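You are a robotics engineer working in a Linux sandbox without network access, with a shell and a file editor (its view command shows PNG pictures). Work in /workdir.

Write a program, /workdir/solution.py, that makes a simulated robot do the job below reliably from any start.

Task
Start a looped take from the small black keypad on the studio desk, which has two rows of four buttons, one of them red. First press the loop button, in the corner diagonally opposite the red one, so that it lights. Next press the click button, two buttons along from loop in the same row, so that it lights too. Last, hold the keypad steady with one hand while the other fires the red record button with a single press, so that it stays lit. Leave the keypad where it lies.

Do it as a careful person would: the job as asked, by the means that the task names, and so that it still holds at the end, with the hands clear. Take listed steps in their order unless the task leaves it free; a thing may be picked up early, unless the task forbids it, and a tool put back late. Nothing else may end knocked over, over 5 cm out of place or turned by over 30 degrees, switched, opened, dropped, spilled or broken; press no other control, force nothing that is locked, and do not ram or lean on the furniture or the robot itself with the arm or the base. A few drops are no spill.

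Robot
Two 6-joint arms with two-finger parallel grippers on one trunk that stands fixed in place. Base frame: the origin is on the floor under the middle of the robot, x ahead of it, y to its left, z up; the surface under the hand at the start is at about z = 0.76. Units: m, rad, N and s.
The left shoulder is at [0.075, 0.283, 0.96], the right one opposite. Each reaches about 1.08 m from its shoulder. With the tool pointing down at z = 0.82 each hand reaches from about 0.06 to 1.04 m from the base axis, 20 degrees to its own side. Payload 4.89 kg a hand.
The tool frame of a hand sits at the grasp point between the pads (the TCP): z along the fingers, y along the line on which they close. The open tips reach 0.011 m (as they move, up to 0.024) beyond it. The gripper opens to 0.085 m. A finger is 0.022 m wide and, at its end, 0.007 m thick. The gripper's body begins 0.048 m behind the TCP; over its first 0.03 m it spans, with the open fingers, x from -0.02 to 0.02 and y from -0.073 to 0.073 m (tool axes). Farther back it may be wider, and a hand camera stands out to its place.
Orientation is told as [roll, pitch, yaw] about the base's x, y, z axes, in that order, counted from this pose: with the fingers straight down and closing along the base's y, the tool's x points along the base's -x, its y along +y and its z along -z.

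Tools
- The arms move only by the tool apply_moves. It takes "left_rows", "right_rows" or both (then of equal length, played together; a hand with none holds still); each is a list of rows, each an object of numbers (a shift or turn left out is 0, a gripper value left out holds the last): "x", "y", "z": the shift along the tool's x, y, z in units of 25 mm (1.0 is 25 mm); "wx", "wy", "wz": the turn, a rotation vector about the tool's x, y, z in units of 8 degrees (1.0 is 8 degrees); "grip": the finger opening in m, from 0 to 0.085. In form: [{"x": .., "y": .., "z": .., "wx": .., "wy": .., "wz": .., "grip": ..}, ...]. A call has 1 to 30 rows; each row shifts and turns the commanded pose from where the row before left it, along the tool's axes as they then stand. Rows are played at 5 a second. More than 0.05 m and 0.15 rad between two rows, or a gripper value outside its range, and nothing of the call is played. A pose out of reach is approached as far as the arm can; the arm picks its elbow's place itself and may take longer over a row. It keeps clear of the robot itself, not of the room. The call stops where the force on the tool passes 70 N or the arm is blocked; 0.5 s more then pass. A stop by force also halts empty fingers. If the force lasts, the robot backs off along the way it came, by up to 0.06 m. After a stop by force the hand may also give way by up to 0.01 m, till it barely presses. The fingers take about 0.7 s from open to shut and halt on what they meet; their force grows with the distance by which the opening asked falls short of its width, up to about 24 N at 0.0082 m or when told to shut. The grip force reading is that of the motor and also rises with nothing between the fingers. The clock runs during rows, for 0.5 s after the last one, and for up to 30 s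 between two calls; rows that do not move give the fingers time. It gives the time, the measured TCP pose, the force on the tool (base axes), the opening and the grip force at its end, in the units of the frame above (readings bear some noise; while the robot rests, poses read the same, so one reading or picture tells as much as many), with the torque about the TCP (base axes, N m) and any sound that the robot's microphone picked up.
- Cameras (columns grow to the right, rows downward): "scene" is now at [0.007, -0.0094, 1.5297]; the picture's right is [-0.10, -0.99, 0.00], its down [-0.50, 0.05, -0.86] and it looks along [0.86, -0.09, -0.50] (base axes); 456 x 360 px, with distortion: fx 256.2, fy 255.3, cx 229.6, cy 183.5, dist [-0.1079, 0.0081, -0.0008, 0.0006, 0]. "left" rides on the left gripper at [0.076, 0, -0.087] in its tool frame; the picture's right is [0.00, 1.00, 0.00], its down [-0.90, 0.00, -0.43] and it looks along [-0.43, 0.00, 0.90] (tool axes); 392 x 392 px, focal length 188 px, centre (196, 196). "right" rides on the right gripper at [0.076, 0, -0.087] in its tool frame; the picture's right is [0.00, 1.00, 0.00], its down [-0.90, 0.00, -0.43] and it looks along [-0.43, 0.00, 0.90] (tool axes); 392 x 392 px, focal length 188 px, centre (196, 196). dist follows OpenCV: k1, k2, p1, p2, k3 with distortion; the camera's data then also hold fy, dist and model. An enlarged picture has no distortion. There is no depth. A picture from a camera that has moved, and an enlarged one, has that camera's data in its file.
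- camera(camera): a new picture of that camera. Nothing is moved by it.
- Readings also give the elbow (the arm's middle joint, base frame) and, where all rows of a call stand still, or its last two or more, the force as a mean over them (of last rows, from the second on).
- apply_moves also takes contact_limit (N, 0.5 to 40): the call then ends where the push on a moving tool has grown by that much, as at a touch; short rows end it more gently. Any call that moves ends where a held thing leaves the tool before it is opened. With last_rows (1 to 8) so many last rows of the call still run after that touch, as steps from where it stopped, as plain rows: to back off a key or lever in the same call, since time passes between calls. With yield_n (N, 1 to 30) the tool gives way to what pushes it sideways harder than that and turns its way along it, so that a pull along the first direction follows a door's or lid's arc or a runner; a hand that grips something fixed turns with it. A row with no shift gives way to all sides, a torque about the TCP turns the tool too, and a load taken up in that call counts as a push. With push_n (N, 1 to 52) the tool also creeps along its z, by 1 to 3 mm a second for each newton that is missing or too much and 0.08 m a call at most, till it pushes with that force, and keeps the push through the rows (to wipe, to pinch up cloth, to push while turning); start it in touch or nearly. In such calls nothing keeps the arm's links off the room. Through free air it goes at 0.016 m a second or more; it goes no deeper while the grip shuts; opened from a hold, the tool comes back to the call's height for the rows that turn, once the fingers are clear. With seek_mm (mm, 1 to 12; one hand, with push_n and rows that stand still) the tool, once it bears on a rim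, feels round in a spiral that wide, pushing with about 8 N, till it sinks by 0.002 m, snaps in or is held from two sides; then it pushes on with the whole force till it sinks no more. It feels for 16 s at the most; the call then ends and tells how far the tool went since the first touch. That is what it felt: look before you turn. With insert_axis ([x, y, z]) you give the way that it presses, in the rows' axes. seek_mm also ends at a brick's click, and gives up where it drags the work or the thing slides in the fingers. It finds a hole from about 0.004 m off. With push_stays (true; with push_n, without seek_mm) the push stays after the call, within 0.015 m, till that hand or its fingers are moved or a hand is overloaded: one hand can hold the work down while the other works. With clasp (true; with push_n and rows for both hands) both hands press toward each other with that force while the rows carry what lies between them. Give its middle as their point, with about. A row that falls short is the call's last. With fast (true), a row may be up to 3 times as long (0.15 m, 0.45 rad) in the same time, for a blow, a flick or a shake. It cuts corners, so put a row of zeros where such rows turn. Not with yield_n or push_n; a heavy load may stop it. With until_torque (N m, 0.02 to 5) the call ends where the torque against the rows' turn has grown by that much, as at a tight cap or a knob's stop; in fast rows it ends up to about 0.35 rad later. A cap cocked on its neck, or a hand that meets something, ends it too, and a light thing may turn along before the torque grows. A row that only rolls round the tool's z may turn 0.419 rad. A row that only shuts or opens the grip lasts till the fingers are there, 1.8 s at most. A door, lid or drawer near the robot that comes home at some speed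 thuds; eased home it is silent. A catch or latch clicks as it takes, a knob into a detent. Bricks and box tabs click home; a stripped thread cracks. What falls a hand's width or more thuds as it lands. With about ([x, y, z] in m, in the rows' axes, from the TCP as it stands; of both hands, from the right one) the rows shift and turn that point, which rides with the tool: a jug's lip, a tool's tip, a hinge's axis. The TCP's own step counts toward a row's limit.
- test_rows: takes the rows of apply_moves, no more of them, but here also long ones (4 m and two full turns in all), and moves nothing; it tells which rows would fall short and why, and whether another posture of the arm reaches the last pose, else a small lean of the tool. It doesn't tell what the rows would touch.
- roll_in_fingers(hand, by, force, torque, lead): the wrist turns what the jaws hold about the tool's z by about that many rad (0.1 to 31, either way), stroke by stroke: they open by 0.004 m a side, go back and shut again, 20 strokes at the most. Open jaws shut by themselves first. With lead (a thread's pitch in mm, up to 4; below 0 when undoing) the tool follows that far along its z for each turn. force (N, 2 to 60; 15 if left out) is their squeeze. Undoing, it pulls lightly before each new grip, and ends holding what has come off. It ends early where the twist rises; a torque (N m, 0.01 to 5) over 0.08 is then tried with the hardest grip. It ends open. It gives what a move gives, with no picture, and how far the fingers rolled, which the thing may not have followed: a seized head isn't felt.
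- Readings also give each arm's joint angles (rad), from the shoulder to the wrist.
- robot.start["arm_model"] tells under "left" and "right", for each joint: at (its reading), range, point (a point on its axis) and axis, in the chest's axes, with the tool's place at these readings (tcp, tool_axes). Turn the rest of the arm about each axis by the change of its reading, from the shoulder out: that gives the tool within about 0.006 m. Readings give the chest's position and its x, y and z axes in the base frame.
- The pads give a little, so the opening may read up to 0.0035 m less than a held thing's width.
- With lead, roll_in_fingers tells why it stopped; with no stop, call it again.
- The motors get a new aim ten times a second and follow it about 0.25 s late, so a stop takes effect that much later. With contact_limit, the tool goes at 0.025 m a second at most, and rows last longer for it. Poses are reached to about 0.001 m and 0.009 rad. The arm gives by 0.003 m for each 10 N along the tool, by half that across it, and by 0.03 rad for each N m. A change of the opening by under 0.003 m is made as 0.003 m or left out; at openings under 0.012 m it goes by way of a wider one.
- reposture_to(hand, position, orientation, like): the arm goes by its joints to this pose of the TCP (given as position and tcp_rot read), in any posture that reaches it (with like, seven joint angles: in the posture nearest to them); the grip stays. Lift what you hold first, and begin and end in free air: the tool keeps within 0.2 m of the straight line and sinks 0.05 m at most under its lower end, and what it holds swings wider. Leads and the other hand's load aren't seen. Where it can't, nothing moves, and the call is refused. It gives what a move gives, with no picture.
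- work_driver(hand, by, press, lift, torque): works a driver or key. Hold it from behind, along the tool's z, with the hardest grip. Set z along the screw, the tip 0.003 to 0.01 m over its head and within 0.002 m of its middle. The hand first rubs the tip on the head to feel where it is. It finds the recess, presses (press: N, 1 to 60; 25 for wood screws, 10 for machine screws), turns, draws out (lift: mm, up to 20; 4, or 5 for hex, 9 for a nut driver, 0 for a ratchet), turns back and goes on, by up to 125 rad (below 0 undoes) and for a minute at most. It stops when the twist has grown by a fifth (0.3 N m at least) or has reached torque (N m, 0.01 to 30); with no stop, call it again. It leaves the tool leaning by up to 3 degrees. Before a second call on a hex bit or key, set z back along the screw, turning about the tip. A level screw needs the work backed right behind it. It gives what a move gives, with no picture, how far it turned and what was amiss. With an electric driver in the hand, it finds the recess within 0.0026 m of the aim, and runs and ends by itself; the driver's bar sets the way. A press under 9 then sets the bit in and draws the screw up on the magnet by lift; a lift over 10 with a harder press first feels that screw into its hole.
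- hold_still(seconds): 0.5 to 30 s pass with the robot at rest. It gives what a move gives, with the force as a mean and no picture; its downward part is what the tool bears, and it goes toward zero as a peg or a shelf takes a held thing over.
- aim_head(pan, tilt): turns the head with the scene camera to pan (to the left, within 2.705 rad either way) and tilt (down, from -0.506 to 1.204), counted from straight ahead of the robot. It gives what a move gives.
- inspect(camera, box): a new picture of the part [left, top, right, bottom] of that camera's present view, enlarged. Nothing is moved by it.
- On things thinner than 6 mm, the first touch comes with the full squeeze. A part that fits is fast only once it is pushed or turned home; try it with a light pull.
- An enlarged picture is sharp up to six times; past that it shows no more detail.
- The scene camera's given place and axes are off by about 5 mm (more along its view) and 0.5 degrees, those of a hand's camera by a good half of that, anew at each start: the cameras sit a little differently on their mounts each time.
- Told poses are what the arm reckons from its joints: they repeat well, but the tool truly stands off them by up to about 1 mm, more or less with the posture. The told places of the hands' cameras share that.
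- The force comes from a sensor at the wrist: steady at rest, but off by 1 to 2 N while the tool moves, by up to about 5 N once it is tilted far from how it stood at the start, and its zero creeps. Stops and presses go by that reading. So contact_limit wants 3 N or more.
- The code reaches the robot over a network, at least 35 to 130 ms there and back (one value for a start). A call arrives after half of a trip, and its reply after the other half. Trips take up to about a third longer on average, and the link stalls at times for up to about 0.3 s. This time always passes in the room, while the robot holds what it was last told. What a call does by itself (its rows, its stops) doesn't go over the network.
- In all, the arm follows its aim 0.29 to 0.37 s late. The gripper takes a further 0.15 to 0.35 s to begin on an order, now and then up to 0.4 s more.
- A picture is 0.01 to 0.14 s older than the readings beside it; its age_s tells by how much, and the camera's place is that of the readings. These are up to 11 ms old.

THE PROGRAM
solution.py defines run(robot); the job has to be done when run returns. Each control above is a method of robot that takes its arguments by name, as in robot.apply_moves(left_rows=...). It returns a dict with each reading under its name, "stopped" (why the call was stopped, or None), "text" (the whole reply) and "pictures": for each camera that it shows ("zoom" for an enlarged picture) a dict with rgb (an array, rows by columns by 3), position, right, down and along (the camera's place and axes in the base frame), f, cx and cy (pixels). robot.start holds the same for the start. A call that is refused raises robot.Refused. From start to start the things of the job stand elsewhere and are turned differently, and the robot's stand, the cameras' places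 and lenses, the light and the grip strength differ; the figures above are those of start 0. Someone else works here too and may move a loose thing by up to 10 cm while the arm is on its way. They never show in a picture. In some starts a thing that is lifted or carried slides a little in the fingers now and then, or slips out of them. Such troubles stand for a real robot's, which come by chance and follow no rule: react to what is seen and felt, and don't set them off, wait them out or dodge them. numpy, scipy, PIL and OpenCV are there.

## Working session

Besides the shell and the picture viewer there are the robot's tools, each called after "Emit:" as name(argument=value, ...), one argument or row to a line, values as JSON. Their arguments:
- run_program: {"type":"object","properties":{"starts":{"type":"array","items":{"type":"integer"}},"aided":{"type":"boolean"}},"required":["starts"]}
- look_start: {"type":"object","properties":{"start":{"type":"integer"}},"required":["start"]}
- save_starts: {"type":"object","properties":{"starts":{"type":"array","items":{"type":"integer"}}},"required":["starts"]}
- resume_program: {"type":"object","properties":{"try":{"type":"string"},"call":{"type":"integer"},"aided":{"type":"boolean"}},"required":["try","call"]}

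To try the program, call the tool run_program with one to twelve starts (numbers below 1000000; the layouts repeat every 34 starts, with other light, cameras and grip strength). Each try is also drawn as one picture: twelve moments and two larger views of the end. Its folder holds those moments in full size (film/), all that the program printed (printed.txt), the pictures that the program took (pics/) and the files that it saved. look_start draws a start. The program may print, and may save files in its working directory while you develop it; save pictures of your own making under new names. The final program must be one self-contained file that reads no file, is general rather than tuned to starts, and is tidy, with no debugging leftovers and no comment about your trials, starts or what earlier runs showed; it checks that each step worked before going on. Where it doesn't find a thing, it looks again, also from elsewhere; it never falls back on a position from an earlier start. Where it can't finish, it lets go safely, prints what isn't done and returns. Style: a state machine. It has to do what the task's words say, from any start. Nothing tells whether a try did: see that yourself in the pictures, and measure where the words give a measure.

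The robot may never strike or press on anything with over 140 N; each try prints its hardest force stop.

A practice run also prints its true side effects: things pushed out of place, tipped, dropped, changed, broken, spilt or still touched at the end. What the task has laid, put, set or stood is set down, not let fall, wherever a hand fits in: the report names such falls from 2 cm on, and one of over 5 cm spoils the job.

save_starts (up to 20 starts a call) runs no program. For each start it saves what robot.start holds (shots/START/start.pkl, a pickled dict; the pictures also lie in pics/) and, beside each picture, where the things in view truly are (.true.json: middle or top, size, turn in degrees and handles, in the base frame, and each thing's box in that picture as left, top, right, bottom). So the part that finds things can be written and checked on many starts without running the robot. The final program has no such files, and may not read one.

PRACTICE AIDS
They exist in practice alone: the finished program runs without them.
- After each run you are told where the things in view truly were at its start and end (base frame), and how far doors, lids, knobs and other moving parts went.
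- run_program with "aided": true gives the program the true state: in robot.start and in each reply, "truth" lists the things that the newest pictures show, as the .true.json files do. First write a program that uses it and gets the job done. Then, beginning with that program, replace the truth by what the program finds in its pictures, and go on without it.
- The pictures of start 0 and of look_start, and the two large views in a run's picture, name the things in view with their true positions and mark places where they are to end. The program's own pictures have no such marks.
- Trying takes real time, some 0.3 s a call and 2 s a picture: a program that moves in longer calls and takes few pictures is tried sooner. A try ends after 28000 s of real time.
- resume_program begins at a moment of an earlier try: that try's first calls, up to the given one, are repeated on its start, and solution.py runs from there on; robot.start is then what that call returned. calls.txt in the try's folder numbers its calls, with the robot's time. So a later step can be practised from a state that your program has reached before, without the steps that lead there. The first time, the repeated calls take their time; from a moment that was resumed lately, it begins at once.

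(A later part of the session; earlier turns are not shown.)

```bash
cd /workdir; ls; cat build.sh; cat src/a_head.py; cat src/b_vision.py
```

```text
build.sh
geo.py
layouts.py
pics
runs
shots
show.py
sol.py
solution.py
src
start0
t_plan.py
tab.py
tools_list.py
xlib.py
cat src/a_head.py src/b_vision.py src/c_plan.py src/d_job.py > sol.py 2>/dev/null
"""Start a looped take from the transport keypad.

The head camera finds the keypad, the monitor and the rack console. The hand cameras then
measure the keypad from several sides. Shut fingers press loop and click; last, one hand
bears down on the bare case while the other presses record once. Every press is checked by
its click and by the status bar on the monitor.
"""
import cv2
import numpy as np
from scipy.optimize import least_squares
from scipy.spatial.transform import Rotation

HANDS = ("left", "right")
CAMERAS = ("scene",) + HANDS
UP = np.array([0.0, 0.0, 1.0])
FINGERS_DOWN = np.diag([-1.0, 1.0, -1.0])
DESK_Z = 0.76

# The keypad, in the plane of its key tops: x along the rows, y up the slope.
KEYS = np.array([[x, y, 0.0] for y in (-0.018, 0.018) for x in (-0.039, -0.013, 0.013, 0.039)])
KEY_INDEX = {"loop": 0, "click": 2, "record": 7}
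RED = KEY_INDEX["record"]
KEY_HALF = np.array([0.00875, 0.0075])
KEY_RISE = 0.005
KEY_TRAVEL = 0.003
CASE_HALF = np.array([0.058, 0.045])
KEYS_HEIGHT = 0.026
KEYS_SLOPE = np.radians(10)

# The monitor's lit area and the rack console's blue panel; heights count from the desk.
SCREEN_SIZE = np.array([0.735, 0.412])
SCREEN_FOOT = 0.058
SCREEN_LEAN = np.radians(19)
PANEL_FOOT = 0.046
PANEL_TOP = 0.127
PANEL_DEPTH = 0.155

# The shut hand in tool axes: corners of the pads' end, points on the fingers, and balls
# (x, y, z, radius) round the whole of it, the two round the pads first.
PAD_END = np.array([[x, y, 0.024] for x in (-0.011, 0.011) for y in (-0.007, 0.007)])
FINGER_POINTS = np.array(
    [[x, y, z] for x in (-0.011, 0, 0.011) for y in (-0.007, 0, 0.007) if x or y
     for z in (0.024, 0.018, 0.011, 0.003)]
    + [[x, y, z] for x in (-0.007, 0.007) for y in (-0.0125, 0.0125) for z in (0.016, 0.008, 0)])
HAND_BALLS = np.array(
    [[0, 0, 0.012, 0.014], [0, 0, -0.007, 0.015], [0, 0, -0.06, 0.023],
     [-0.041, 0, -0.095, 0.018], [-0.041, 0, -0.113, 0.018],
     [0.081, 0, -0.1, 0.021], [0.052, 0, -0.118, 0.012]]
    + [[0, side * y, z, r] for side in (-1, 1) for y, z, r in (
        (0.016, -0.03, 0.016), (0.035, -0.047, 0.018), (0.049, -0.063, 0.018), (0.023, -0.085, 0.025))]
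    + [[0, 0, z, 0.041] for z in (-0.128, -0.165, -0.2, -0.235, -0.265)])
RADII = np.r_[HAND_BALLS[:, 3], np.full(9, 0.046)]

FORBIDDEN = 100.0
HOVER_HEIGHT = 0.055
HOLD_FORCE = 8.0
SURE_WITHIN = 0.0015


class Lost(Exception):
    """The keypad is not where it was last seen."""


class Stuck(Exception):
    """A move could not be planned or did not arrive."""


def unit(vectors):
    return vectors / np.linalg.norm(vectors, axis=-1, keepdims=True)


def dot(first, second):
    return np.sum(first * second, axis=-1)


def wrap(angle):
    return (angle + np.pi) % (2 * np.pi) - np.pi


def level_direction(angle):
    return np.stack([np.cos(angle), np.sin(angle), np.zeros_like(angle)], axis=-1)


def box_distance(points, half):
    """Signed distance of points from a box about the origin."""
    beyond = np.abs(points) - half
    return np.linalg.norm(np.maximum(beyond, 0), axis=-1) + np.minimum(beyond.max(axis=-1), 0)


# ---------------------------------------------------------------- pictures

class View:
    """A picture with its camera's geometry."""

    def __init__(self, picture):
        self.rgb = np.asarray(picture["rgb"], np.float32)
        self.position = np.array(picture["position"], float)
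        self.axes = np.array([picture["right"], picture["down"], picture["along"]], float)
        self.focal = np.array([picture["f"], picture.get("fy", picture["f"])], float)
        self.centre = np.array([picture["cx"], picture["cy"]], float) - 0.5
        self.radial = np.array(picture.get("dist", (0, 0)), float)[:2]

    def project(self, points):
        local = (points - self.position) @ self.axes.T
        flat = local[..., :2] / np.maximum(local[..., 2:], 1e-3)
        square = dot(flat, flat)[..., None]
        return flat * (1 + self.radial[0] * square + self.radial[1] * square ** 2) * self.focal + self.centre

    def on_plane(self, pixel, origin, normal=UP):
        """Where the ray of a pixel of an enlarged picture meets a plane."""
        ray = np.r_[(pixel - self.centre) / self.focal, 1] @ self.axes
        return self.position + ray * ((origin - self.position) @ normal) / (ray @ normal)

    def rectify(self, origin, across, down, half, cell):
        """The picture as painted on a plane, with origin at the middle of the result."""
        columns, rows = (np.arange(-round(h / cell), round(h / cell) + 1) * cell for h in half)
        pixels = self.project(origin + columns[None, :, None] * across + rows[:, None, None] * down)
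        step = np.linalg.norm(self.project(origin + cell * across) - self.project(origin))
        smooth = cv2.GaussianBlur(self.rgb, (0, 0), np.clip(0.4 * step, 0.3, 4))
        return cv2.remap(smooth, np.clip(pixels, -9, 9999).astype(np.float32), None, cv2.INTER_LINEAR)


class Keypad:
    """The keypad lying at (x, y), turned by yaw, on a desk of the given height."""

    def __init__(self, x, y, yaw, desk=DESK_Z):
        self.place = np.array([x, y, yaw, desk])
        self.origin = np.array([x, y, desk + KEYS_HEIGHT])
        self.axes = Rotation.from_euler("ZX", [yaw, KEYS_SLOPE]).as_matrix()
        self.normal = self.axes[:, 2]
        self.keys = self.point(KEYS)

    def point(self, local):
        return self.origin + local @ self.axes.T

    def distance(self, other):
        return np.linalg.norm(self.keys - other.keys, axis=1).max()


def guess_keypads(view, centre, half, count=5, cell=0.002):
    """The likeliest places for two rows of four light spots, a corner one being red."""
    origin = np.r_[centre[:2], DESK_Z + KEYS_HEIGHT]
    flat = view.rectify(origin, np.eye(3)[0], np.eye(3)[1], (half, half), cell)
    radius = np.hypot(*np.mgrid[-8:9, -8:9]) * cell
    disc, ring = (radius < 0.0055).astype(np.float32), (abs(radius - 0.0135) < 0.002).astype(np.float32)
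    inner, outer = (cv2.filter2D(flat, -1, kernel / kernel.sum()) for kernel in (disc, ring))
    spots = np.clip((inner - outer) / (inner + outer + 6), -0.1, 0.3)
    redness = np.clip((inner[..., 0] - inner[..., 1]) / (inner[..., 0] + inner[..., 1] + 6), 0, 0.4)
    pad, size = 32, len(flat)
    grey = np.pad(spots[..., 1], pad)
    red = np.pad(spots[..., 0] + redness * (spots[..., 0] > 0.1), pad)
    sight = origin - view.position
    yaws = np.radians(np.arange(0, 360, 5))
    scores = np.zeros((len(yaws), size, size), np.float32)
    for score, yaw in zip(scores, yaws):
        offsets = Keypad(*origin[:2], yaw).keys - origin
        shifts = pad + np.round((offsets - offsets[:, 2:] * sight / sight[2]) / cell).astype(int)
        for index, (column, row, _) in enumerate(shifts):
            score += (red if index == RED else grey)[row:row + size, column:column + size]
    guesses = []
    for _ in range(count):
        turn, row, column = np.unravel_index(scores.argmax(), scores.shape)
        guesses.append(Keypad(*(origin[:2] + (np.array([column, row]) - size // 2) * cell), yaws[turn]))
        scores[abs(wrap(yaws - yaws[turn])) < 0.4, max(row - 5, 0):row + 6, max(column - 5, 0):column + 6] = 0
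    return guesses


def match_keys(view, keypad, slack, cell=0.0005):
    """Outlines of key tops near where this keypad has them, as {key: place on its plane}."""
    steps = np.arange(-24, 25) * cell
    grid = np.stack(np.meshgrid(steps, steps), axis=-1)
    outline = box_distance(grid, KEY_HALF - 0.0015) - 0.0015
    top = np.clip(0.5 - outline / (2 * cell), 0, 1).astype(np.float32)
    found, redness = {}, {}
    for index, key in enumerate(keypad.keys):
        eye = (view.position - key) @ keypad.axes
        flank = np.min([box_distance(grid - depth * eye[:2] / eye[2], KEY_HALF)
                        for depth in np.linspace(0.001, KEY_RISE, 4)], axis=0)
        telling = (outline < 0.003) & ((flank > 0) | (outline < -cell))
        patch = view.rectify(key, keypad.axes[:, 0], keypad.axes[:, 1], [steps[-1] + slack] * 2, cell)
        plain = patch[..., 0] if index == RED else patch[..., 0] + 2 * patch[..., 1]
        fit = cv2.matchTemplate(plain, top, cv2.TM_CCOEFF_NORMED, mask=telling.astype(np.float32))
        fit = np.nan_to_num(fit, nan=0, posinf=0, neginf=0)
        row, column = np.unravel_index(fit.argmax(), fit.shape)
        if fit[row, column] < 0.72 or min(row, column) == 0 or max(row, column) == len(fit) - 1:
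            continue
        peak = [at + (line[0] - line[2]) / min(2 * (line[0] - 2 * line[1] + line[2]), -1e-9)
                for at, line in ((column, fit[row, column - 1:column + 2]), (row, fit[row - 1:row + 2, column]))]
        colour = patch[row:row + len(top), column:column + len(top)][outline < -0.002].mean(axis=0) + 2
        found[index] = KEYS[index, :2] + (np.array(peak) - len(fit) // 2) * cell
        redness[index] = np.log(colour[0] / colour[1])
    greys = [value for index, value in redness.items() if index != RED]
    neutral = np.median(greys) if len(greys) > 2 else 0.0
    return {index: place for index, place in found.items()
            if (redness[index] > neutral + 0.55) == (index == RED)}


def settle_keypad(view, keypad):
    """Shift and turn a guess onto the keys that the picture shows; gives it and those keys."""
    seen = {}
    for slack in (0.007, 0.004):
        found = match_keys(view, keypad, slack)
        while len(found) >= 2:
            model = KEYS[list(found), :2] @ [1, 1j]
            places = np.array(list(found.values())) @ [1, 1j]
            turn = np.angle(np.vdot(model - model.mean(), places - places.mean()))
            shift = places.mean() - model.mean() * np.exp(1j * turn)
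            misses = abs(model * np.exp(1j * turn) + shift - places)
            if misses.max() < 0.0025:
                break
            del found[list(found)[misses.argmax()]]
        if len(found) < 2:
            return keypad, {}
        seen = {index: keypad.point(np.r_[place, 0]) for index, place in found.items()}
        x, y, _ = keypad.point(np.array([shift.real, shift.imag, 0]))
        keypad = Keypad(x, y, keypad.place[2] + turn)
    return keypad, seen


def find_keypad(view, centre, half, expected=None):
    """The keypad and its seen keys, or None. Where it is expected, a part of it will do."""
    best, most = None, 6
    if expected is not None:
        keypad, seen = settle_keypad(view, expected)
        if len(seen) == len(KEYS):
            return keypad, seen
        if seen:
            best, most = (keypad, seen), max(len(seen), 5)
    for guess in guess_keypads(view, centre, half):
        keypad, seen = settle_keypad(view, guess)
        if len(seen) > most and RED in seen:
            best, most = (keypad, seen), len(seen)
    return best


class Tracker:
    """Kalman filter over the keypad's place and the mounting errors of the three cameras."""

    LOOSE = np.array([0.2, 0.2, 2.0])

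    def __init__(self):
        mounts = np.repeat([0.006, 0.009, 0.0025, 0.005, 0.0025, 0.005], 3)
        self.state = np.r_[0, 0, 0, DESK_Z, np.zeros(len(mounts))]
        self.covariance = np.diag(np.r_[self.LOOSE, 0.002, mounts] ** 2)

    @property
    def keypad(self):
        return Keypad(*self.state[:4])

    @property
    def doubt(self):
        """The standard deviation of the keypad's place in its worst direction."""
        return np.sqrt(np.linalg.eigvalsh(self.covariance[:2, :2])[-1])

    def view(self, camera, picture):
        """A picture with what is known of its camera's mounting error taken out."""
        view = View(picture)
        view.told = view.position, view.axes
        view.position, view.axes = self._camera(self.state, camera, view)
        return view

    def update(self, camera, view, keypad, seen):
        """Take in a sighting; one that the old place can't explain starts a new place."""
        local = (np.array(list(seen.values())) - view.position) @ view.axes.T
        sighting = camera, view, list(seen), local
        state, covariance = self.state.copy(), self.covariance.copy()
        state[:3] = keypad.place[:3]
        covariance[:3], covariance[:, :3] = 0, 0
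        covariance[:3, :3] = np.diag(self.LOOSE ** 2)
        moved = self._fuse(state, covariance, *sighting)
        stayed = self._fuse(self.state, self.covariance, *sighting)
        near = keypad.distance(self.keypad) < 0.04
        self.state, self.covariance, _ = stayed if near and stayed[2] < moved[2] + 16 else moved

    @staticmethod
    def _mount(camera):
        first = 4 + 6 * CAMERAS.index(camera)
        return slice(first, first + 6)

    def _camera(self, state, camera, view):
        error = state[self._mount(camera)]
        position, axes = view.told
        return position + error[:3] @ axes, Rotation.from_rotvec(error[3:]).as_matrix() @ axes

    def _fuse(self, prior, covariance, camera, view, keys, local):
        def predict(state):
            position, axes = self._camera(state, camera, view)
            points = (Keypad(*state[:4]).keys[keys] - position) @ axes.T
            return (points[:, :2] / points[:, 2:]).ravel()

        measured = (local[:, :2] / local[:, 2:]).ravel()
        per_key, per_picture = (0.0006, 0.0015) if camera == "scene" else (0.0004, 0.0007)
        state = prior
        for _ in range(3):
            predicted = predict(state)
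            slope = np.array([predict(state + step) - predicted for step in 1e-6 * np.eye(len(state))]).T / 1e-6
            wobble = per_picture * slope[:, self._mount(camera)][:, :3]
            spread = (slope @ covariance @ slope.T + wobble @ wobble.T
                      + np.eye(len(measured)) * (per_key / local[:, 2].mean()) ** 2)
            surprise = measured - predicted + slope @ (state - prior)
            gain = np.linalg.solve(spread, slope @ covariance).T
            state = prior + gain @ surprise
        after = covariance - gain @ spread @ gain.T
        return state, (after + after.T) / 2, surprise @ np.linalg.solve(spread, surprise)


def largest_patch(mask, bridge):
    """Pixels (column, row) of the mask's largest patch, with narrow gaps in it bridged."""
    mask = cv2.medianBlur(mask.astype(np.uint8), 3)
    joined = cv2.morphologyEx(mask, cv2.MORPH_CLOSE, np.ones((bridge, bridge), np.uint8))
    count, labels, stats, _ = cv2.connectedComponentsWithStats(joined)
    if count < 2:
        return np.zeros((0, 2))
    return np.argwhere(labels == 1 + stats[1:, cv2.CC_STAT_AREA].argmax())[:, ::-1].astype(float)


def screen_pixels(view):
    green, blue = view.rgb[..., 1], view.rgb[..., 2]
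    return largest_patch((green > 0.35 * np.percentile(green, 99)) & (green > 0.85 * blue), 13)


def panel_pixels(view):
    red, green, blue = cv2.split(cv2.GaussianBlur(view.rgb, (0, 0), 1.2))
    return largest_patch((green > 1.5 * red + 3) & (blue > 1.3 * green), 5)


class Monitor:
    """The monitor, by its screen's lower right corner and axes: back, left, up the screen."""

    def __init__(self, x, y, yaw):
        self.corner = np.array([x, y, DESK_Z + SCREEN_FOOT])
        self.axes = Rotation.from_euler("ZY", [yaw, SCREEN_LEAN]).as_matrix()
        self.outline = self.corner + (np.array([[0, 0], [0, 1], [1, 1]]) * SCREEN_SIZE) @ self.axes.T[1:]

    @classmethod
    def find(cls, view):
        pixels = screen_pixels(view)
        if len(pixels) < 2000:
            return None
        corners = pixels[(pixels @ [[1, 1, -1], [1, -1, -1]]).argmax(axis=0)]
        foot = view.on_plane(corners[0], (DESK_Z + SCREEN_FOOT) * UP)
        fit = least_squares(lambda place: (view.project(cls(*place).outline) - corners).ravel(), np.r_[foot[:2], 0])
        if np.abs(fit.fun).max() > 0.02 * view.focal[0]:
            return None
        monitor = cls(*foot[:2], fit.x[2])
        monitor.outline = np.array([view.on_plane(pixel, foot, monitor.axes[:, 0]) for pixel in corners])
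        return monitor

    def distance(self, points):
        middle = np.r_[0.02, SCREEN_SIZE / 2 - [0, 0.012]]
        return box_distance((points - self.corner) @ self.axes - middle, np.r_[0.023, SCREEN_SIZE / 2 + [0.012, 0.024]])


class Console:
    """The sloping rack console, by its blue panel's lower left corner and the way it rises."""

    def __init__(self, corner, rising):
        self.corner = corner
        self.axes = np.array([rising, np.cross(rising, UP), UP]).T

    @classmethod
    def find(cls, view):
        pixels = panel_pixels(view)
        if len(pixels) < 1500:
            return None
        foot, top = pixels[(pixels @ [[-1, -1], [1, -1]]).argmax(axis=0)]
        foot, top = view.on_plane(foot, (DESK_Z + PANEL_FOOT) * UP), view.on_plane(top, (DESK_Z + PANEL_TOP) * UP)
        edge = (top - foot) * [1, 1, 0]
        return cls(foot, unit(edge)) if abs(np.linalg.norm(edge) - PANEL_DEPTH) < 0.04 else None

    def distance(self, points):
        """Distance from the console's body, and from the layer of its knobs and switches."""
        back, right, up = np.moveaxis((points - self.corner) @ self.axes, -1, 0)
        slope = np.arctan2(PANEL_TOP - PANEL_FOOT, PANEL_DEPTH)
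        above = up * np.cos(slope) - np.minimum(back, PANEL_DEPTH) * np.sin(slope)
        body = np.stack([above - 0.01, -0.018 - right, -0.07 - back], axis=-1)
        knobs = np.stack([above - 0.025, 0.045 - right, 0.015 - back], axis=-1)
        return np.minimum(*(box_distance(np.maximum(beyond + 1, 0), 1) for beyond in (body, knobs)))
```

```bash
cd /workdir; cat src/c_plan.py; cat t_plan.py; cat xlib.py; cat geo.py; cat layouts.py; cat show.py
```

```text
# ---------------------------------------------------------------- planning
# A pose is (x, y, z, heading, tilt, roll): the tool leans by tilt from straight down toward
# heading, then rolls about its own axis. Roll is not wrapped, as the wrist can't turn through.

def tool_axes(poses):
    return Rotation.from_euler("ZYZ", poses[..., -3:] * [1, -1, -1]).as_matrix() @ FINGERS_DOWN


def carried(poses, points):
    """Points given in tool axes, for each of the poses, in the base frame."""
    return poses[:, None, :3] + points @ tool_axes(poses).transpose(0, 2, 1)


def fingertip(axes, normal):
    """From the TCP to the spot where the shut fingers first meet a plane with this normal."""
    corners = PAD_END @ np.swapaxes(axes, -1, -2)
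    heights = corners @ normal
    lowest = heights.min(axis=-1, keepdims=True)
    weights = np.exp((lowest - heights) / 0.003)
    spot = (corners * weights[..., None]).sum(axis=-2) / weights.sum(axis=-1, keepdims=True)
    return spot + (lowest - (spot @ normal)[..., None]) * normal


def touching(spots, postures, normal):
    return np.concatenate([spots - fingertip(tool_axes(postures), normal), postures], axis=-1)


def hovering(poses):
    """Above poses that touch the keypad, and so far aside that the hand's camera sees the spot."""
    axes = tool_axes(poses)
    hover = poses.copy()
    hover[..., :2] -= 0.035 * unit(axes[..., :2, 0])
    hover[..., 2] = DESK_Z + HOVER_HEIGHT - fingertip(axes, UP)[..., 2]
    return hover


def backed_off(poses, by):
    back = poses.copy()
    back[..., :3] += by * (0.6 * UP - level_direction(poses[..., 3]))
    return back


def sweep(poses):
    """Poses one row apart along straight legs through the given ones."""
    path = [poses[0][None]]
    for first, last in zip(poses, poses[1:]):
        change = last - first
        rows = max(np.linalg.norm(change[:3]) / 0.025, np.abs(change[3:]).sum() / 0.13, 1)
        path.append(np.linspace(first, last, int(np.ceil(rows)) + 1)[1:])
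    return np.concatenate(path)


def shortfall(value, least, wanted):
    """A cost that is 0 from wanted up, 1 at least, and over FORBIDDEN below that."""
    lack = np.maximum((wanted - value) / (wanted - least), 0)
    return lack ** 2 + FORBIDDEN * lack * (lack > 1)


def gap(first, second):
    """The least distance between two arms, each given as balls."""
    squares = dot(first, first)[:, :, None] + dot(second, second)[:, None] - 2 * first @ second.transpose(0, 2, 1)
    return (np.sqrt(np.maximum(squares, 0)) - RADII[:, None] - RADII).min(axis=(1, 2))


def search(cost, low, high, rounds=14, parents=70):
    """Evolutionary search for the least cost between bounds; gives that cost and its argument."""
    random = np.random.default_rng(0)
    low, high = np.array(low, float), np.array(high, float)
    pool = random.uniform(low, high, (40 * parents, len(low)))
    for spread in np.geomspace(0.15, 0.01, rounds):
        best = pool[np.argsort(cost(pool))[:parents]]
        children = np.repeat(best, 8, axis=0)
        children += random.normal(size=children.shape) * spread * (high - low)
        pool = np.concatenate([best, np.clip(children, low, high)])
    costs = cost(pool)
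    return costs.min(), pool[costs.argmin()]


class Arm:
    """The build of one arm, taken from the robot's own model of it, and its present pose."""

    def __init__(self, start, name):
        model = start["arm_model"][name]
        points, axes = np.array(model["point"]), np.array(model["axis"])
        self.name = name
        self.side = np.sign(points[0, 1])
        self.base = points[0] + start["chest position"]
        self.forearm_offset, self.wrist_offset = (points[[4, 5]] - points[0]) @ axes[1]
        self.upper_arm, self.forearm = (
            np.linalg.norm(np.cross(points[last] - points[first], axes[1])) for first, last in ((0, 3), (3, 4)))
        self.wrist_link = abs((points[6] - points[5]) @ axes[5])
        self.hand_length = abs((model["tcp"] - points[5]) @ axes[6])
        self.twist_limit = model["range"][6][1]
        self.parked = np.array([0.58, 0.38 * self.side, DESK_Z + 0.19, 0, 0.45, 0])
        self.pose = np.r_[start[name + "_position"], 0, 0, -start[name + "_tcp_rot"][2]]

    def shape(self, poses):
        """Balls round the hand, wrist and forearm at each pose, and the cost of straining joints."""
        axes = tool_axes(poses)
        centre = poses[:, :3] - self.hand_length * axes[..., 2]
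        x, y, _ = (centre - self.base).T
        heading = np.arctan2(y, x) - np.arcsin(self.wrist_offset / np.hypot(x, y))
        ahead, aside = level_direction(heading), level_direction(heading + np.pi / 2)
        link = np.cross(axes[..., 2], aside)
        squareness = np.linalg.norm(link, axis=1)
        link = unit(link)
        bend = centre - self.wrist_link * link
        wrist = bend + (self.forearm_offset - self.wrist_offset) * aside
        out, up = dot(wrist - self.base, ahead), wrist[:, 2] - self.base[2]
        reach = np.hypot(out, up)
        cosine = (reach ** 2 + self.forearm ** 2 - self.upper_arm ** 2) / (2 * reach * self.forearm)
        rise = np.arccos(np.clip(cosine, -1, 1)) - np.arctan2(up, out)
        to_elbow = np.sin(rise)[:, None] * UP - np.cos(rise)[:, None] * ahead
        links = ([centre - length * link for length in (0.045, 0.085, 0.12)]
                 + [bend + share * (wrist - bend) for share in (0.35, 0.7, 1.1)]
                 + [wrist + length * to_elbow for length in (0.05, 0.11, 0.18)])
        twist = poses[:, 5] + wrap(np.arctan2(dot(link, axes[..., 1]), -dot(link, axes[..., 0])) - poses[:, 5])
        strain = (shortfall(self.upper_arm + self.forearm - reach, 0.004, 0.025)
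                  + shortfall(self.twist_limit - abs(twist), 0.04, 0.15) + shortfall(squareness, 0.35, 0.6))
        return np.concatenate([carried(poses, HAND_BALLS[:, :3]), np.stack(links, axis=1)], axis=1), strain


class Planner:
    """Chooses poses that are in reach and clear of the furniture, other keys and the other arm."""

    def __init__(self, start):
        self.arms = {name: Arm(start, name) for name in HANDS}
        self.furniture = []
        mount = View(start["pictures"]["left"])
        axes = Rotation.from_euler("xyz", start["left_tcp_rot"]).as_matrix() @ FINGERS_DOWN
        self.lens = (mount.position - start["left_position"]) @ axes
        self.clear_sight = unit(mount.axes[2] - 0.3 * mount.axes[1]) @ axes

    def other(self, arm):
        return self.arms[HANDS[arm.name == "left"]]

    def cost(self, arm, poses, other_balls=None):
        balls, cost = arm.shape(poses)
        over_desk = (balls[:, 2:, 2] - RADII[2:]).min(axis=1) - DESK_Z
        cost += shortfall(over_desk, 0.033, 0.05)
        for thing in self.furniture:
            cost += shortfall((thing.distance(balls) - RADII).min(axis=1), 0.008, 0.035)
        if other_balls is not None:
            cost += shortfall(gap(balls, other_balls), 0.012, 0.035)
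        return cost

    def contact_cost(self, arm, keypad, poses, key=None, other_balls=None):
        """The cost of hovering and then touching the keypad, on the given key or on the case."""
        fingers = (carried(poses, FINGER_POINTS) - keypad.origin) @ keypad.axes
        others = [place for index, place in enumerate(KEYS) if index != key]
        spare = np.min([box_distance(fingers - place + KEY_RISE * UP, np.r_[KEY_HALF, KEY_RISE]).min(axis=1)
                        for place in others], axis=0)
        lens = carried(poses, self.lens[None])[:, 0] - poses[:, :3]
        grazing = shortfall(unit(lens) @ keypad.normal, 0.2, 0.75)
        return (self.cost(arm, poses, other_balls) + 0.3 * self.cost(arm, hovering(poses), other_balls)
                + shortfall(spare, 0.003, 0.008) + grazing + 0.3 * poses[:, 4] ** 2)

    @staticmethod
    def bounds(arm, keypad):
        x, y, _ = keypad.origin - arm.base
        heading = np.arctan2(y, x)
        return [heading - 1.0, 0.25, -3.8], [heading + 1.0, 1.1, 3.8]

    @staticmethod
    def pressing(keypad, key, postures):
        return touching(keypad.keys[key] - KEY_TRAVEL * keypad.normal, postures, keypad.normal)

    @staticmethod
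    def holding(keypad, spots, postures):
        local = np.concatenate([spots, np.full_like(spots[..., :1], -KEY_RISE)], axis=-1)
        return touching(keypad.point(local), postures, keypad.normal)

    def plan_look(self, arm, keypad, roll):
        """A pose with about this roll from which the hand's camera sees the whole keypad."""
        def looking(choices):
            sight = self.lens + choices[:, :1] * self.clear_sight
            return np.c_[keypad.origin - (tool_axes(choices) @ sight[..., None])[..., 0], choices[:, 1:]]

        def cost(choices):
            poses = looking(choices)
            tips = poses[:, 2] + fingertip(tool_axes(poses), UP)[:, 2] - DESK_Z
            steepness = -(tool_axes(poses) @ self.clear_sight) @ keypad.normal
            return (self.cost(arm, poses) + self.cost(arm, poses - [-0.015, 0, 0.01, 0, 0, 0])
                    + shortfall(tips, HOVER_HEIGHT, 0.075) + shortfall(steepness, 0.4, 0.9)
                    + 4 * choices[:, 0] + 0.3 * (poses[:, 5] - roll) ** 2)

        low, high = self.bounds(arm, keypad)
        least, best = search(cost, [0.18, *low[:2], roll - 0.5], [0.36, *high[:2], roll + 0.5], 8, 25)
        return looking(best[None])[0] if least < FORBIDDEN else None

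    def plan_press(self, keypad, key):
        """The arm and posture that press this key best while the other arm is parked."""
        options = []
        for arm in self.arms.values():
            def cost(postures):
                return (self.contact_cost(arm, keypad, self.pressing(keypad, key, postures), key)
                        + 0.05 * abs(postures[:, 2] - arm.pose[5]))

            least, posture = search(cost, *self.bounds(arm, keypad), 10, 30)
            options.append((least + 0.3 * np.allclose(arm.pose[:3], arm.parked[:3]), arm, posture))
        least, arm, posture = min(options, key=lambda option: option[0])
        if least >= FORBIDDEN:
            raise Stuck("no hand can reach the key with room to spare")
        return arm, posture

    def plan_hold(self, keypad):
        """Holder, its spot on the case and its posture, and the posture of the hand on record."""
        for both_fingers in (True, False):
            options = [(*self._hold_with(holder, keypad, both_fingers), holder) for holder in self.arms.values()]
            least, choice, holder = min(options, key=lambda option: option[0])
            if least < FORBIDDEN:
                return holder, choice[:2], choice[2:5], choice[5:]
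        raise Stuck("there is no room for both hands at the keypad")

    def _hold_with(self, holder, keypad, both_fingers):
        presser = self.other(holder)

        def levelled(choices):
            choices = choices.copy()
            if both_fingers:
                x, y, _ = (keypad.normal @ tool_axes(choices[:, 2:5])).T
                choices[:, 4] += wrap(2 * np.arctan2(y, x)) / 2
            return choices

        def cost(choices):
            choices = levelled(choices)
            hold = self.holding(keypad, choices[:, :2], choices[:, 2:5])
            press = self.pressing(keypad, RED, choices[:, 5:])
            inset = -box_distance(choices[:, :2], CASE_HALF)
            return (self.contact_cost(holder, keypad, hold) + 0.5 * shortfall(inset, 0.005, 0.01)
                    + self.contact_cost(presser, keypad, press, RED, holder.shape(hold)[0]))

        bounds = zip((-CASE_HALF, CASE_HALF), self.bounds(holder, keypad), self.bounds(presser, keypad))
        least, best = search(cost, *(np.concatenate(bound) for bound in bounds), 22, 110)
        return least, levelled(best[None])[0]

    def plan_path(self, arm, goal):
        """The rows' poses to a goal: straight if that is as safe, else backing off on the way."""
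        other = self.other(arm)
        other_balls = other.shape(other.pose[None])[0]
        routes = [[arm.pose, goal]]
        for by in (0.05, 0.1, 0.18):
            ends = [pose if pose[0] < arm.parked[0] + 0.05 else backed_off(pose, by) for pose in (arm.pose, goal)]
            routes.append([arm.pose, *ends, goal])
        paths = [sweep(route) for route in routes]
        costs = [self.cost(arm, path, other_balls) for path in paths]
        worst = np.array([cost.max() - max(cost[0], cost[-1]) for cost in costs])
        if worst.min() >= FORBIDDEN / 2:
            raise Stuck(f"no clear way for the {arm.name} hand")
        return paths[np.argmin(worst + 0.1 * np.arange(len(paths)))][1:]


import sys,time,pickle
from sol import *
from layouts import *
np.set_printoptions(precision=3,suppress=True,linewidth=200)
out={}
for i in range(34):
    s,d=load(i); o=offset(d); k=d['transport keypad']
    kp=Keypad(*k['centre'][:2],np.radians(k['yaw']))
    pl=Planner(s)
    pl.furniture=[Monitor(0.965+o[0],0.171+o[1],-0.028),Console(np.array([0.96,-0.046,0.806])+o,level_direction(np.array(-0.29)))]
    t=time.time()
    try:
        h,spot,hp,pp=pl.plan_hold(kp)
    except Stuck as e: print(i,k['centre'],k['yaw'],e); continue
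    p=pl.other(h); H=pl.holding(kp,spot,hp)[None]; P=pl.pressing(kp,RED,pp)[None]
    hb,hs=h.shape(H); pb,ps=p.shape(P)
    fur=[round(float((f.distance(b)-RADII).min()),3) for b in(hb,pb) for f in pl.furniture]
    y=tool_axes(hp)[:,1]@kp.normal
    print(i,k['centre'][:2],k['yaw'],h.name,spot,hp,pp,'gap %.3f'%gap(hb,pb)[0],'strain %.2f %.2f'%(hs[0],ps[0]),fur,'cost %.2f %.2f'%(pl.contact_cost(h,kp,H)[0],pl.contact_cost(p,kp,P,RED,hb)[0]),'slant %.2f'%y,'%.1fs'%(time.time()-t),flush=True)
    out[i]=(h.name,H[0],P[0])
pickle.dump(out,open('/tmp/plans.pkl','wb'))
import numpy as np, pickle
from scipy.spatial.transform import Rotation as Rot
R0=np.diag([-1.,1,-1])
def pose(r,h): return np.array(r[h+'_position']), Rot.from_euler('xyz',r[h+'_tcp_rot']).as_matrix()@R0
def tool(az,tilt,roll):
    return Rot.from_euler('ZYZ',[az,-tilt,0]).as_matrix()@R0@Rot.from_rotvec([0,0,roll]).as_matrix()
def line(p0,Ra,p1,Rb,step=0.035,turn=0.13,n=None,grip=None):
    w=Rot.from_matrix(Ra.T@Rb).as_rotvec()
    if n is None: n=int(max(1,np.ceil(np.linalg.norm(p1-p0)/step),np.ceil(np.linalg.norm(w)/turn)))
    rows=[];R=Ra
    for i in range(n):
        d=R.T@(p1-p0)/n/0.025; t=np.degrees(w/n)/8
        row=dict(zip(('x','y','z','wx','wy','wz'),map(float,np.r_[d,t])))
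        if grip is not None: row['grip']=grip
        rows.append(row); R=R@Rot.from_rotvec(w/n).as_matrix()
    return rows
class X:
    def __init__(s,robot): s.robot=robot; s.r=robot.start; s.log=[]
    def call(s,n,**k):
        r=getattr(s.robot,n)(**k); s.log.append((n,k,r))
        if 'left_position' in r: s.r=r
        return r
    def go(s,h,p,R,grip=None,**k):
        rows=line(*pose(s.r,h),np.array(p),R,grip=grip,**k)
        for i in range(0,len(rows),30):
            r=s.call('apply_moves',**{h+'_rows':rows[i:i+30]})
        q,Q=pose(r,h)
        print('go',h,r['stopped'],np.round(q-p,4),round(Rot.from_matrix(Q.T@R).magnitude(),4),r[h+'_joint angles'],r[h+'_force'],r['time'])
        return r
    def pic(s,c): return s.call('camera',camera=c)['pictures'][c]
    def zoom(s,c,p,pt,w):
        d=np.array(pt)-p['position']; u=p['cx']+p['f']*d@p['right']/(d@p['along']); v=p['cy']+p['f']*d@p['down']/(d@p['along'])
        H,W=p['rgb'].shape[:2]; h=w*H/W
        u=np.clip(u,w,W-w); v=np.clip(v,h,H-h)
        return s.call('inspect',camera=c,box=[int(u-w),int(v-h),int(u+w),int(v+h)])['pictures']['zoom']
    def save(s): pickle.dump(s.log,open('log.pkl','wb'))
import json,numpy as np,cv2
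def cam(f):
    c=json.load(open(f+'.json'))
    for k in('position','right','down','along'): c[k]=np.array(c[k])
    c['rgb']=cv2.imread(f+'.png')[...,::-1]
    return c
def ray(c,u,v):
    if 'dist' in c:
        x,y=cv2.undistortPoints(np.array([[[u,v]]],float),np.array([[c['f'],0,c['cx']],[0,c['fy'],c['cy']],[0,0,1]]),np.array(c['dist'],float))[0,0]
    else: x,y=(u-c['cx'])/c['f'],(v-c['cy'])/c['f']
    d=c['along']+x*c['right']+y*c['down']; return d/np.linalg.norm(d)
def tri(obs):
    A=np.zeros((3,3));b=np.zeros(3)
    for c,u,v in obs:
        d=ray(c,u,v);M=np.eye(3)-np.outer(d,d);A+=M;b+=M@c['position']
    p=np.linalg.solve(A,b)
    return np.round(p,4),[round(np.linalg.norm(np.cross(p-c['position'],ray(c,u,v))),4) for c,u,v in obs]
def onz(c,u,v,z):
    d=ray(c,u,v); return c['position']+d*(z-c['position'][2])/d[2]
def proj(c,P):
    d=np.asarray(P)-c['position']; z=d@c['along']; x=d@c['right']/z; y=d@c['down']/z
    if 'dist' in c:
        k=c['dist']; r=x*x+y*y; s=1+k[0]*r+k[1]*r*r; x,y=x*s,y*s
    return np.stack([c['cx']+c['f']*x,c['cy']+c.get('fy',c['f'])*y],-1)
import pickle,json,numpy as np
def load(i):
    s=pickle.load(open(f'/workdir/shots/{i}/start.pkl','rb')); d={}
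    for c in ('scene','left','right'):
        for th in json.load(open(f'/workdir/shots/{i}/pics/000_{c}.true.json'))['things']: d[th['name']]=th
    return s,d
ref=load(0)[1]
def offset(d):
    return np.mean([np.array(d[k]['centre'])-ref[k]['centre'] for k in d if k in ref and 'transport' not in k],0)
import sys,cv2,numpy as np
def br(im,g=0.5):
    return (255*(im/255.0)**g).astype(np.uint8)
def montage(ims,cols,out,g=0.5,scale=1):
    h=max(i.shape[0] for i in ims); w=max(i.shape[1] for i in ims)
    ims=[np.pad(i,((0,h-i.shape[0]),(0,w-i.shape[1]),(0,0))) for i in ims]
    while len(ims)%cols: ims.append(ims[0]*0)
    m=np.vstack([np.hstack(ims[r:r+cols]) for r in range(0,len(ims),cols)])
    m=br(m,g)
    if scale!=1: m=cv2.resize(m,None,fx=scale,fy=scale,interpolation=cv2.INTER_AREA if scale<1 else cv2.INTER_CUBIC)
    cv2.imwrite(out,m)
if __name__=='__main__':
    out=sys.argv[1]; cols=int(sys.argv[2]); g=float(sys.argv[3]); sc=float(sys.argv[4])
    montage([cv2.imread(f) for f in sys.argv[5:]],cols,out,g,sc)
```

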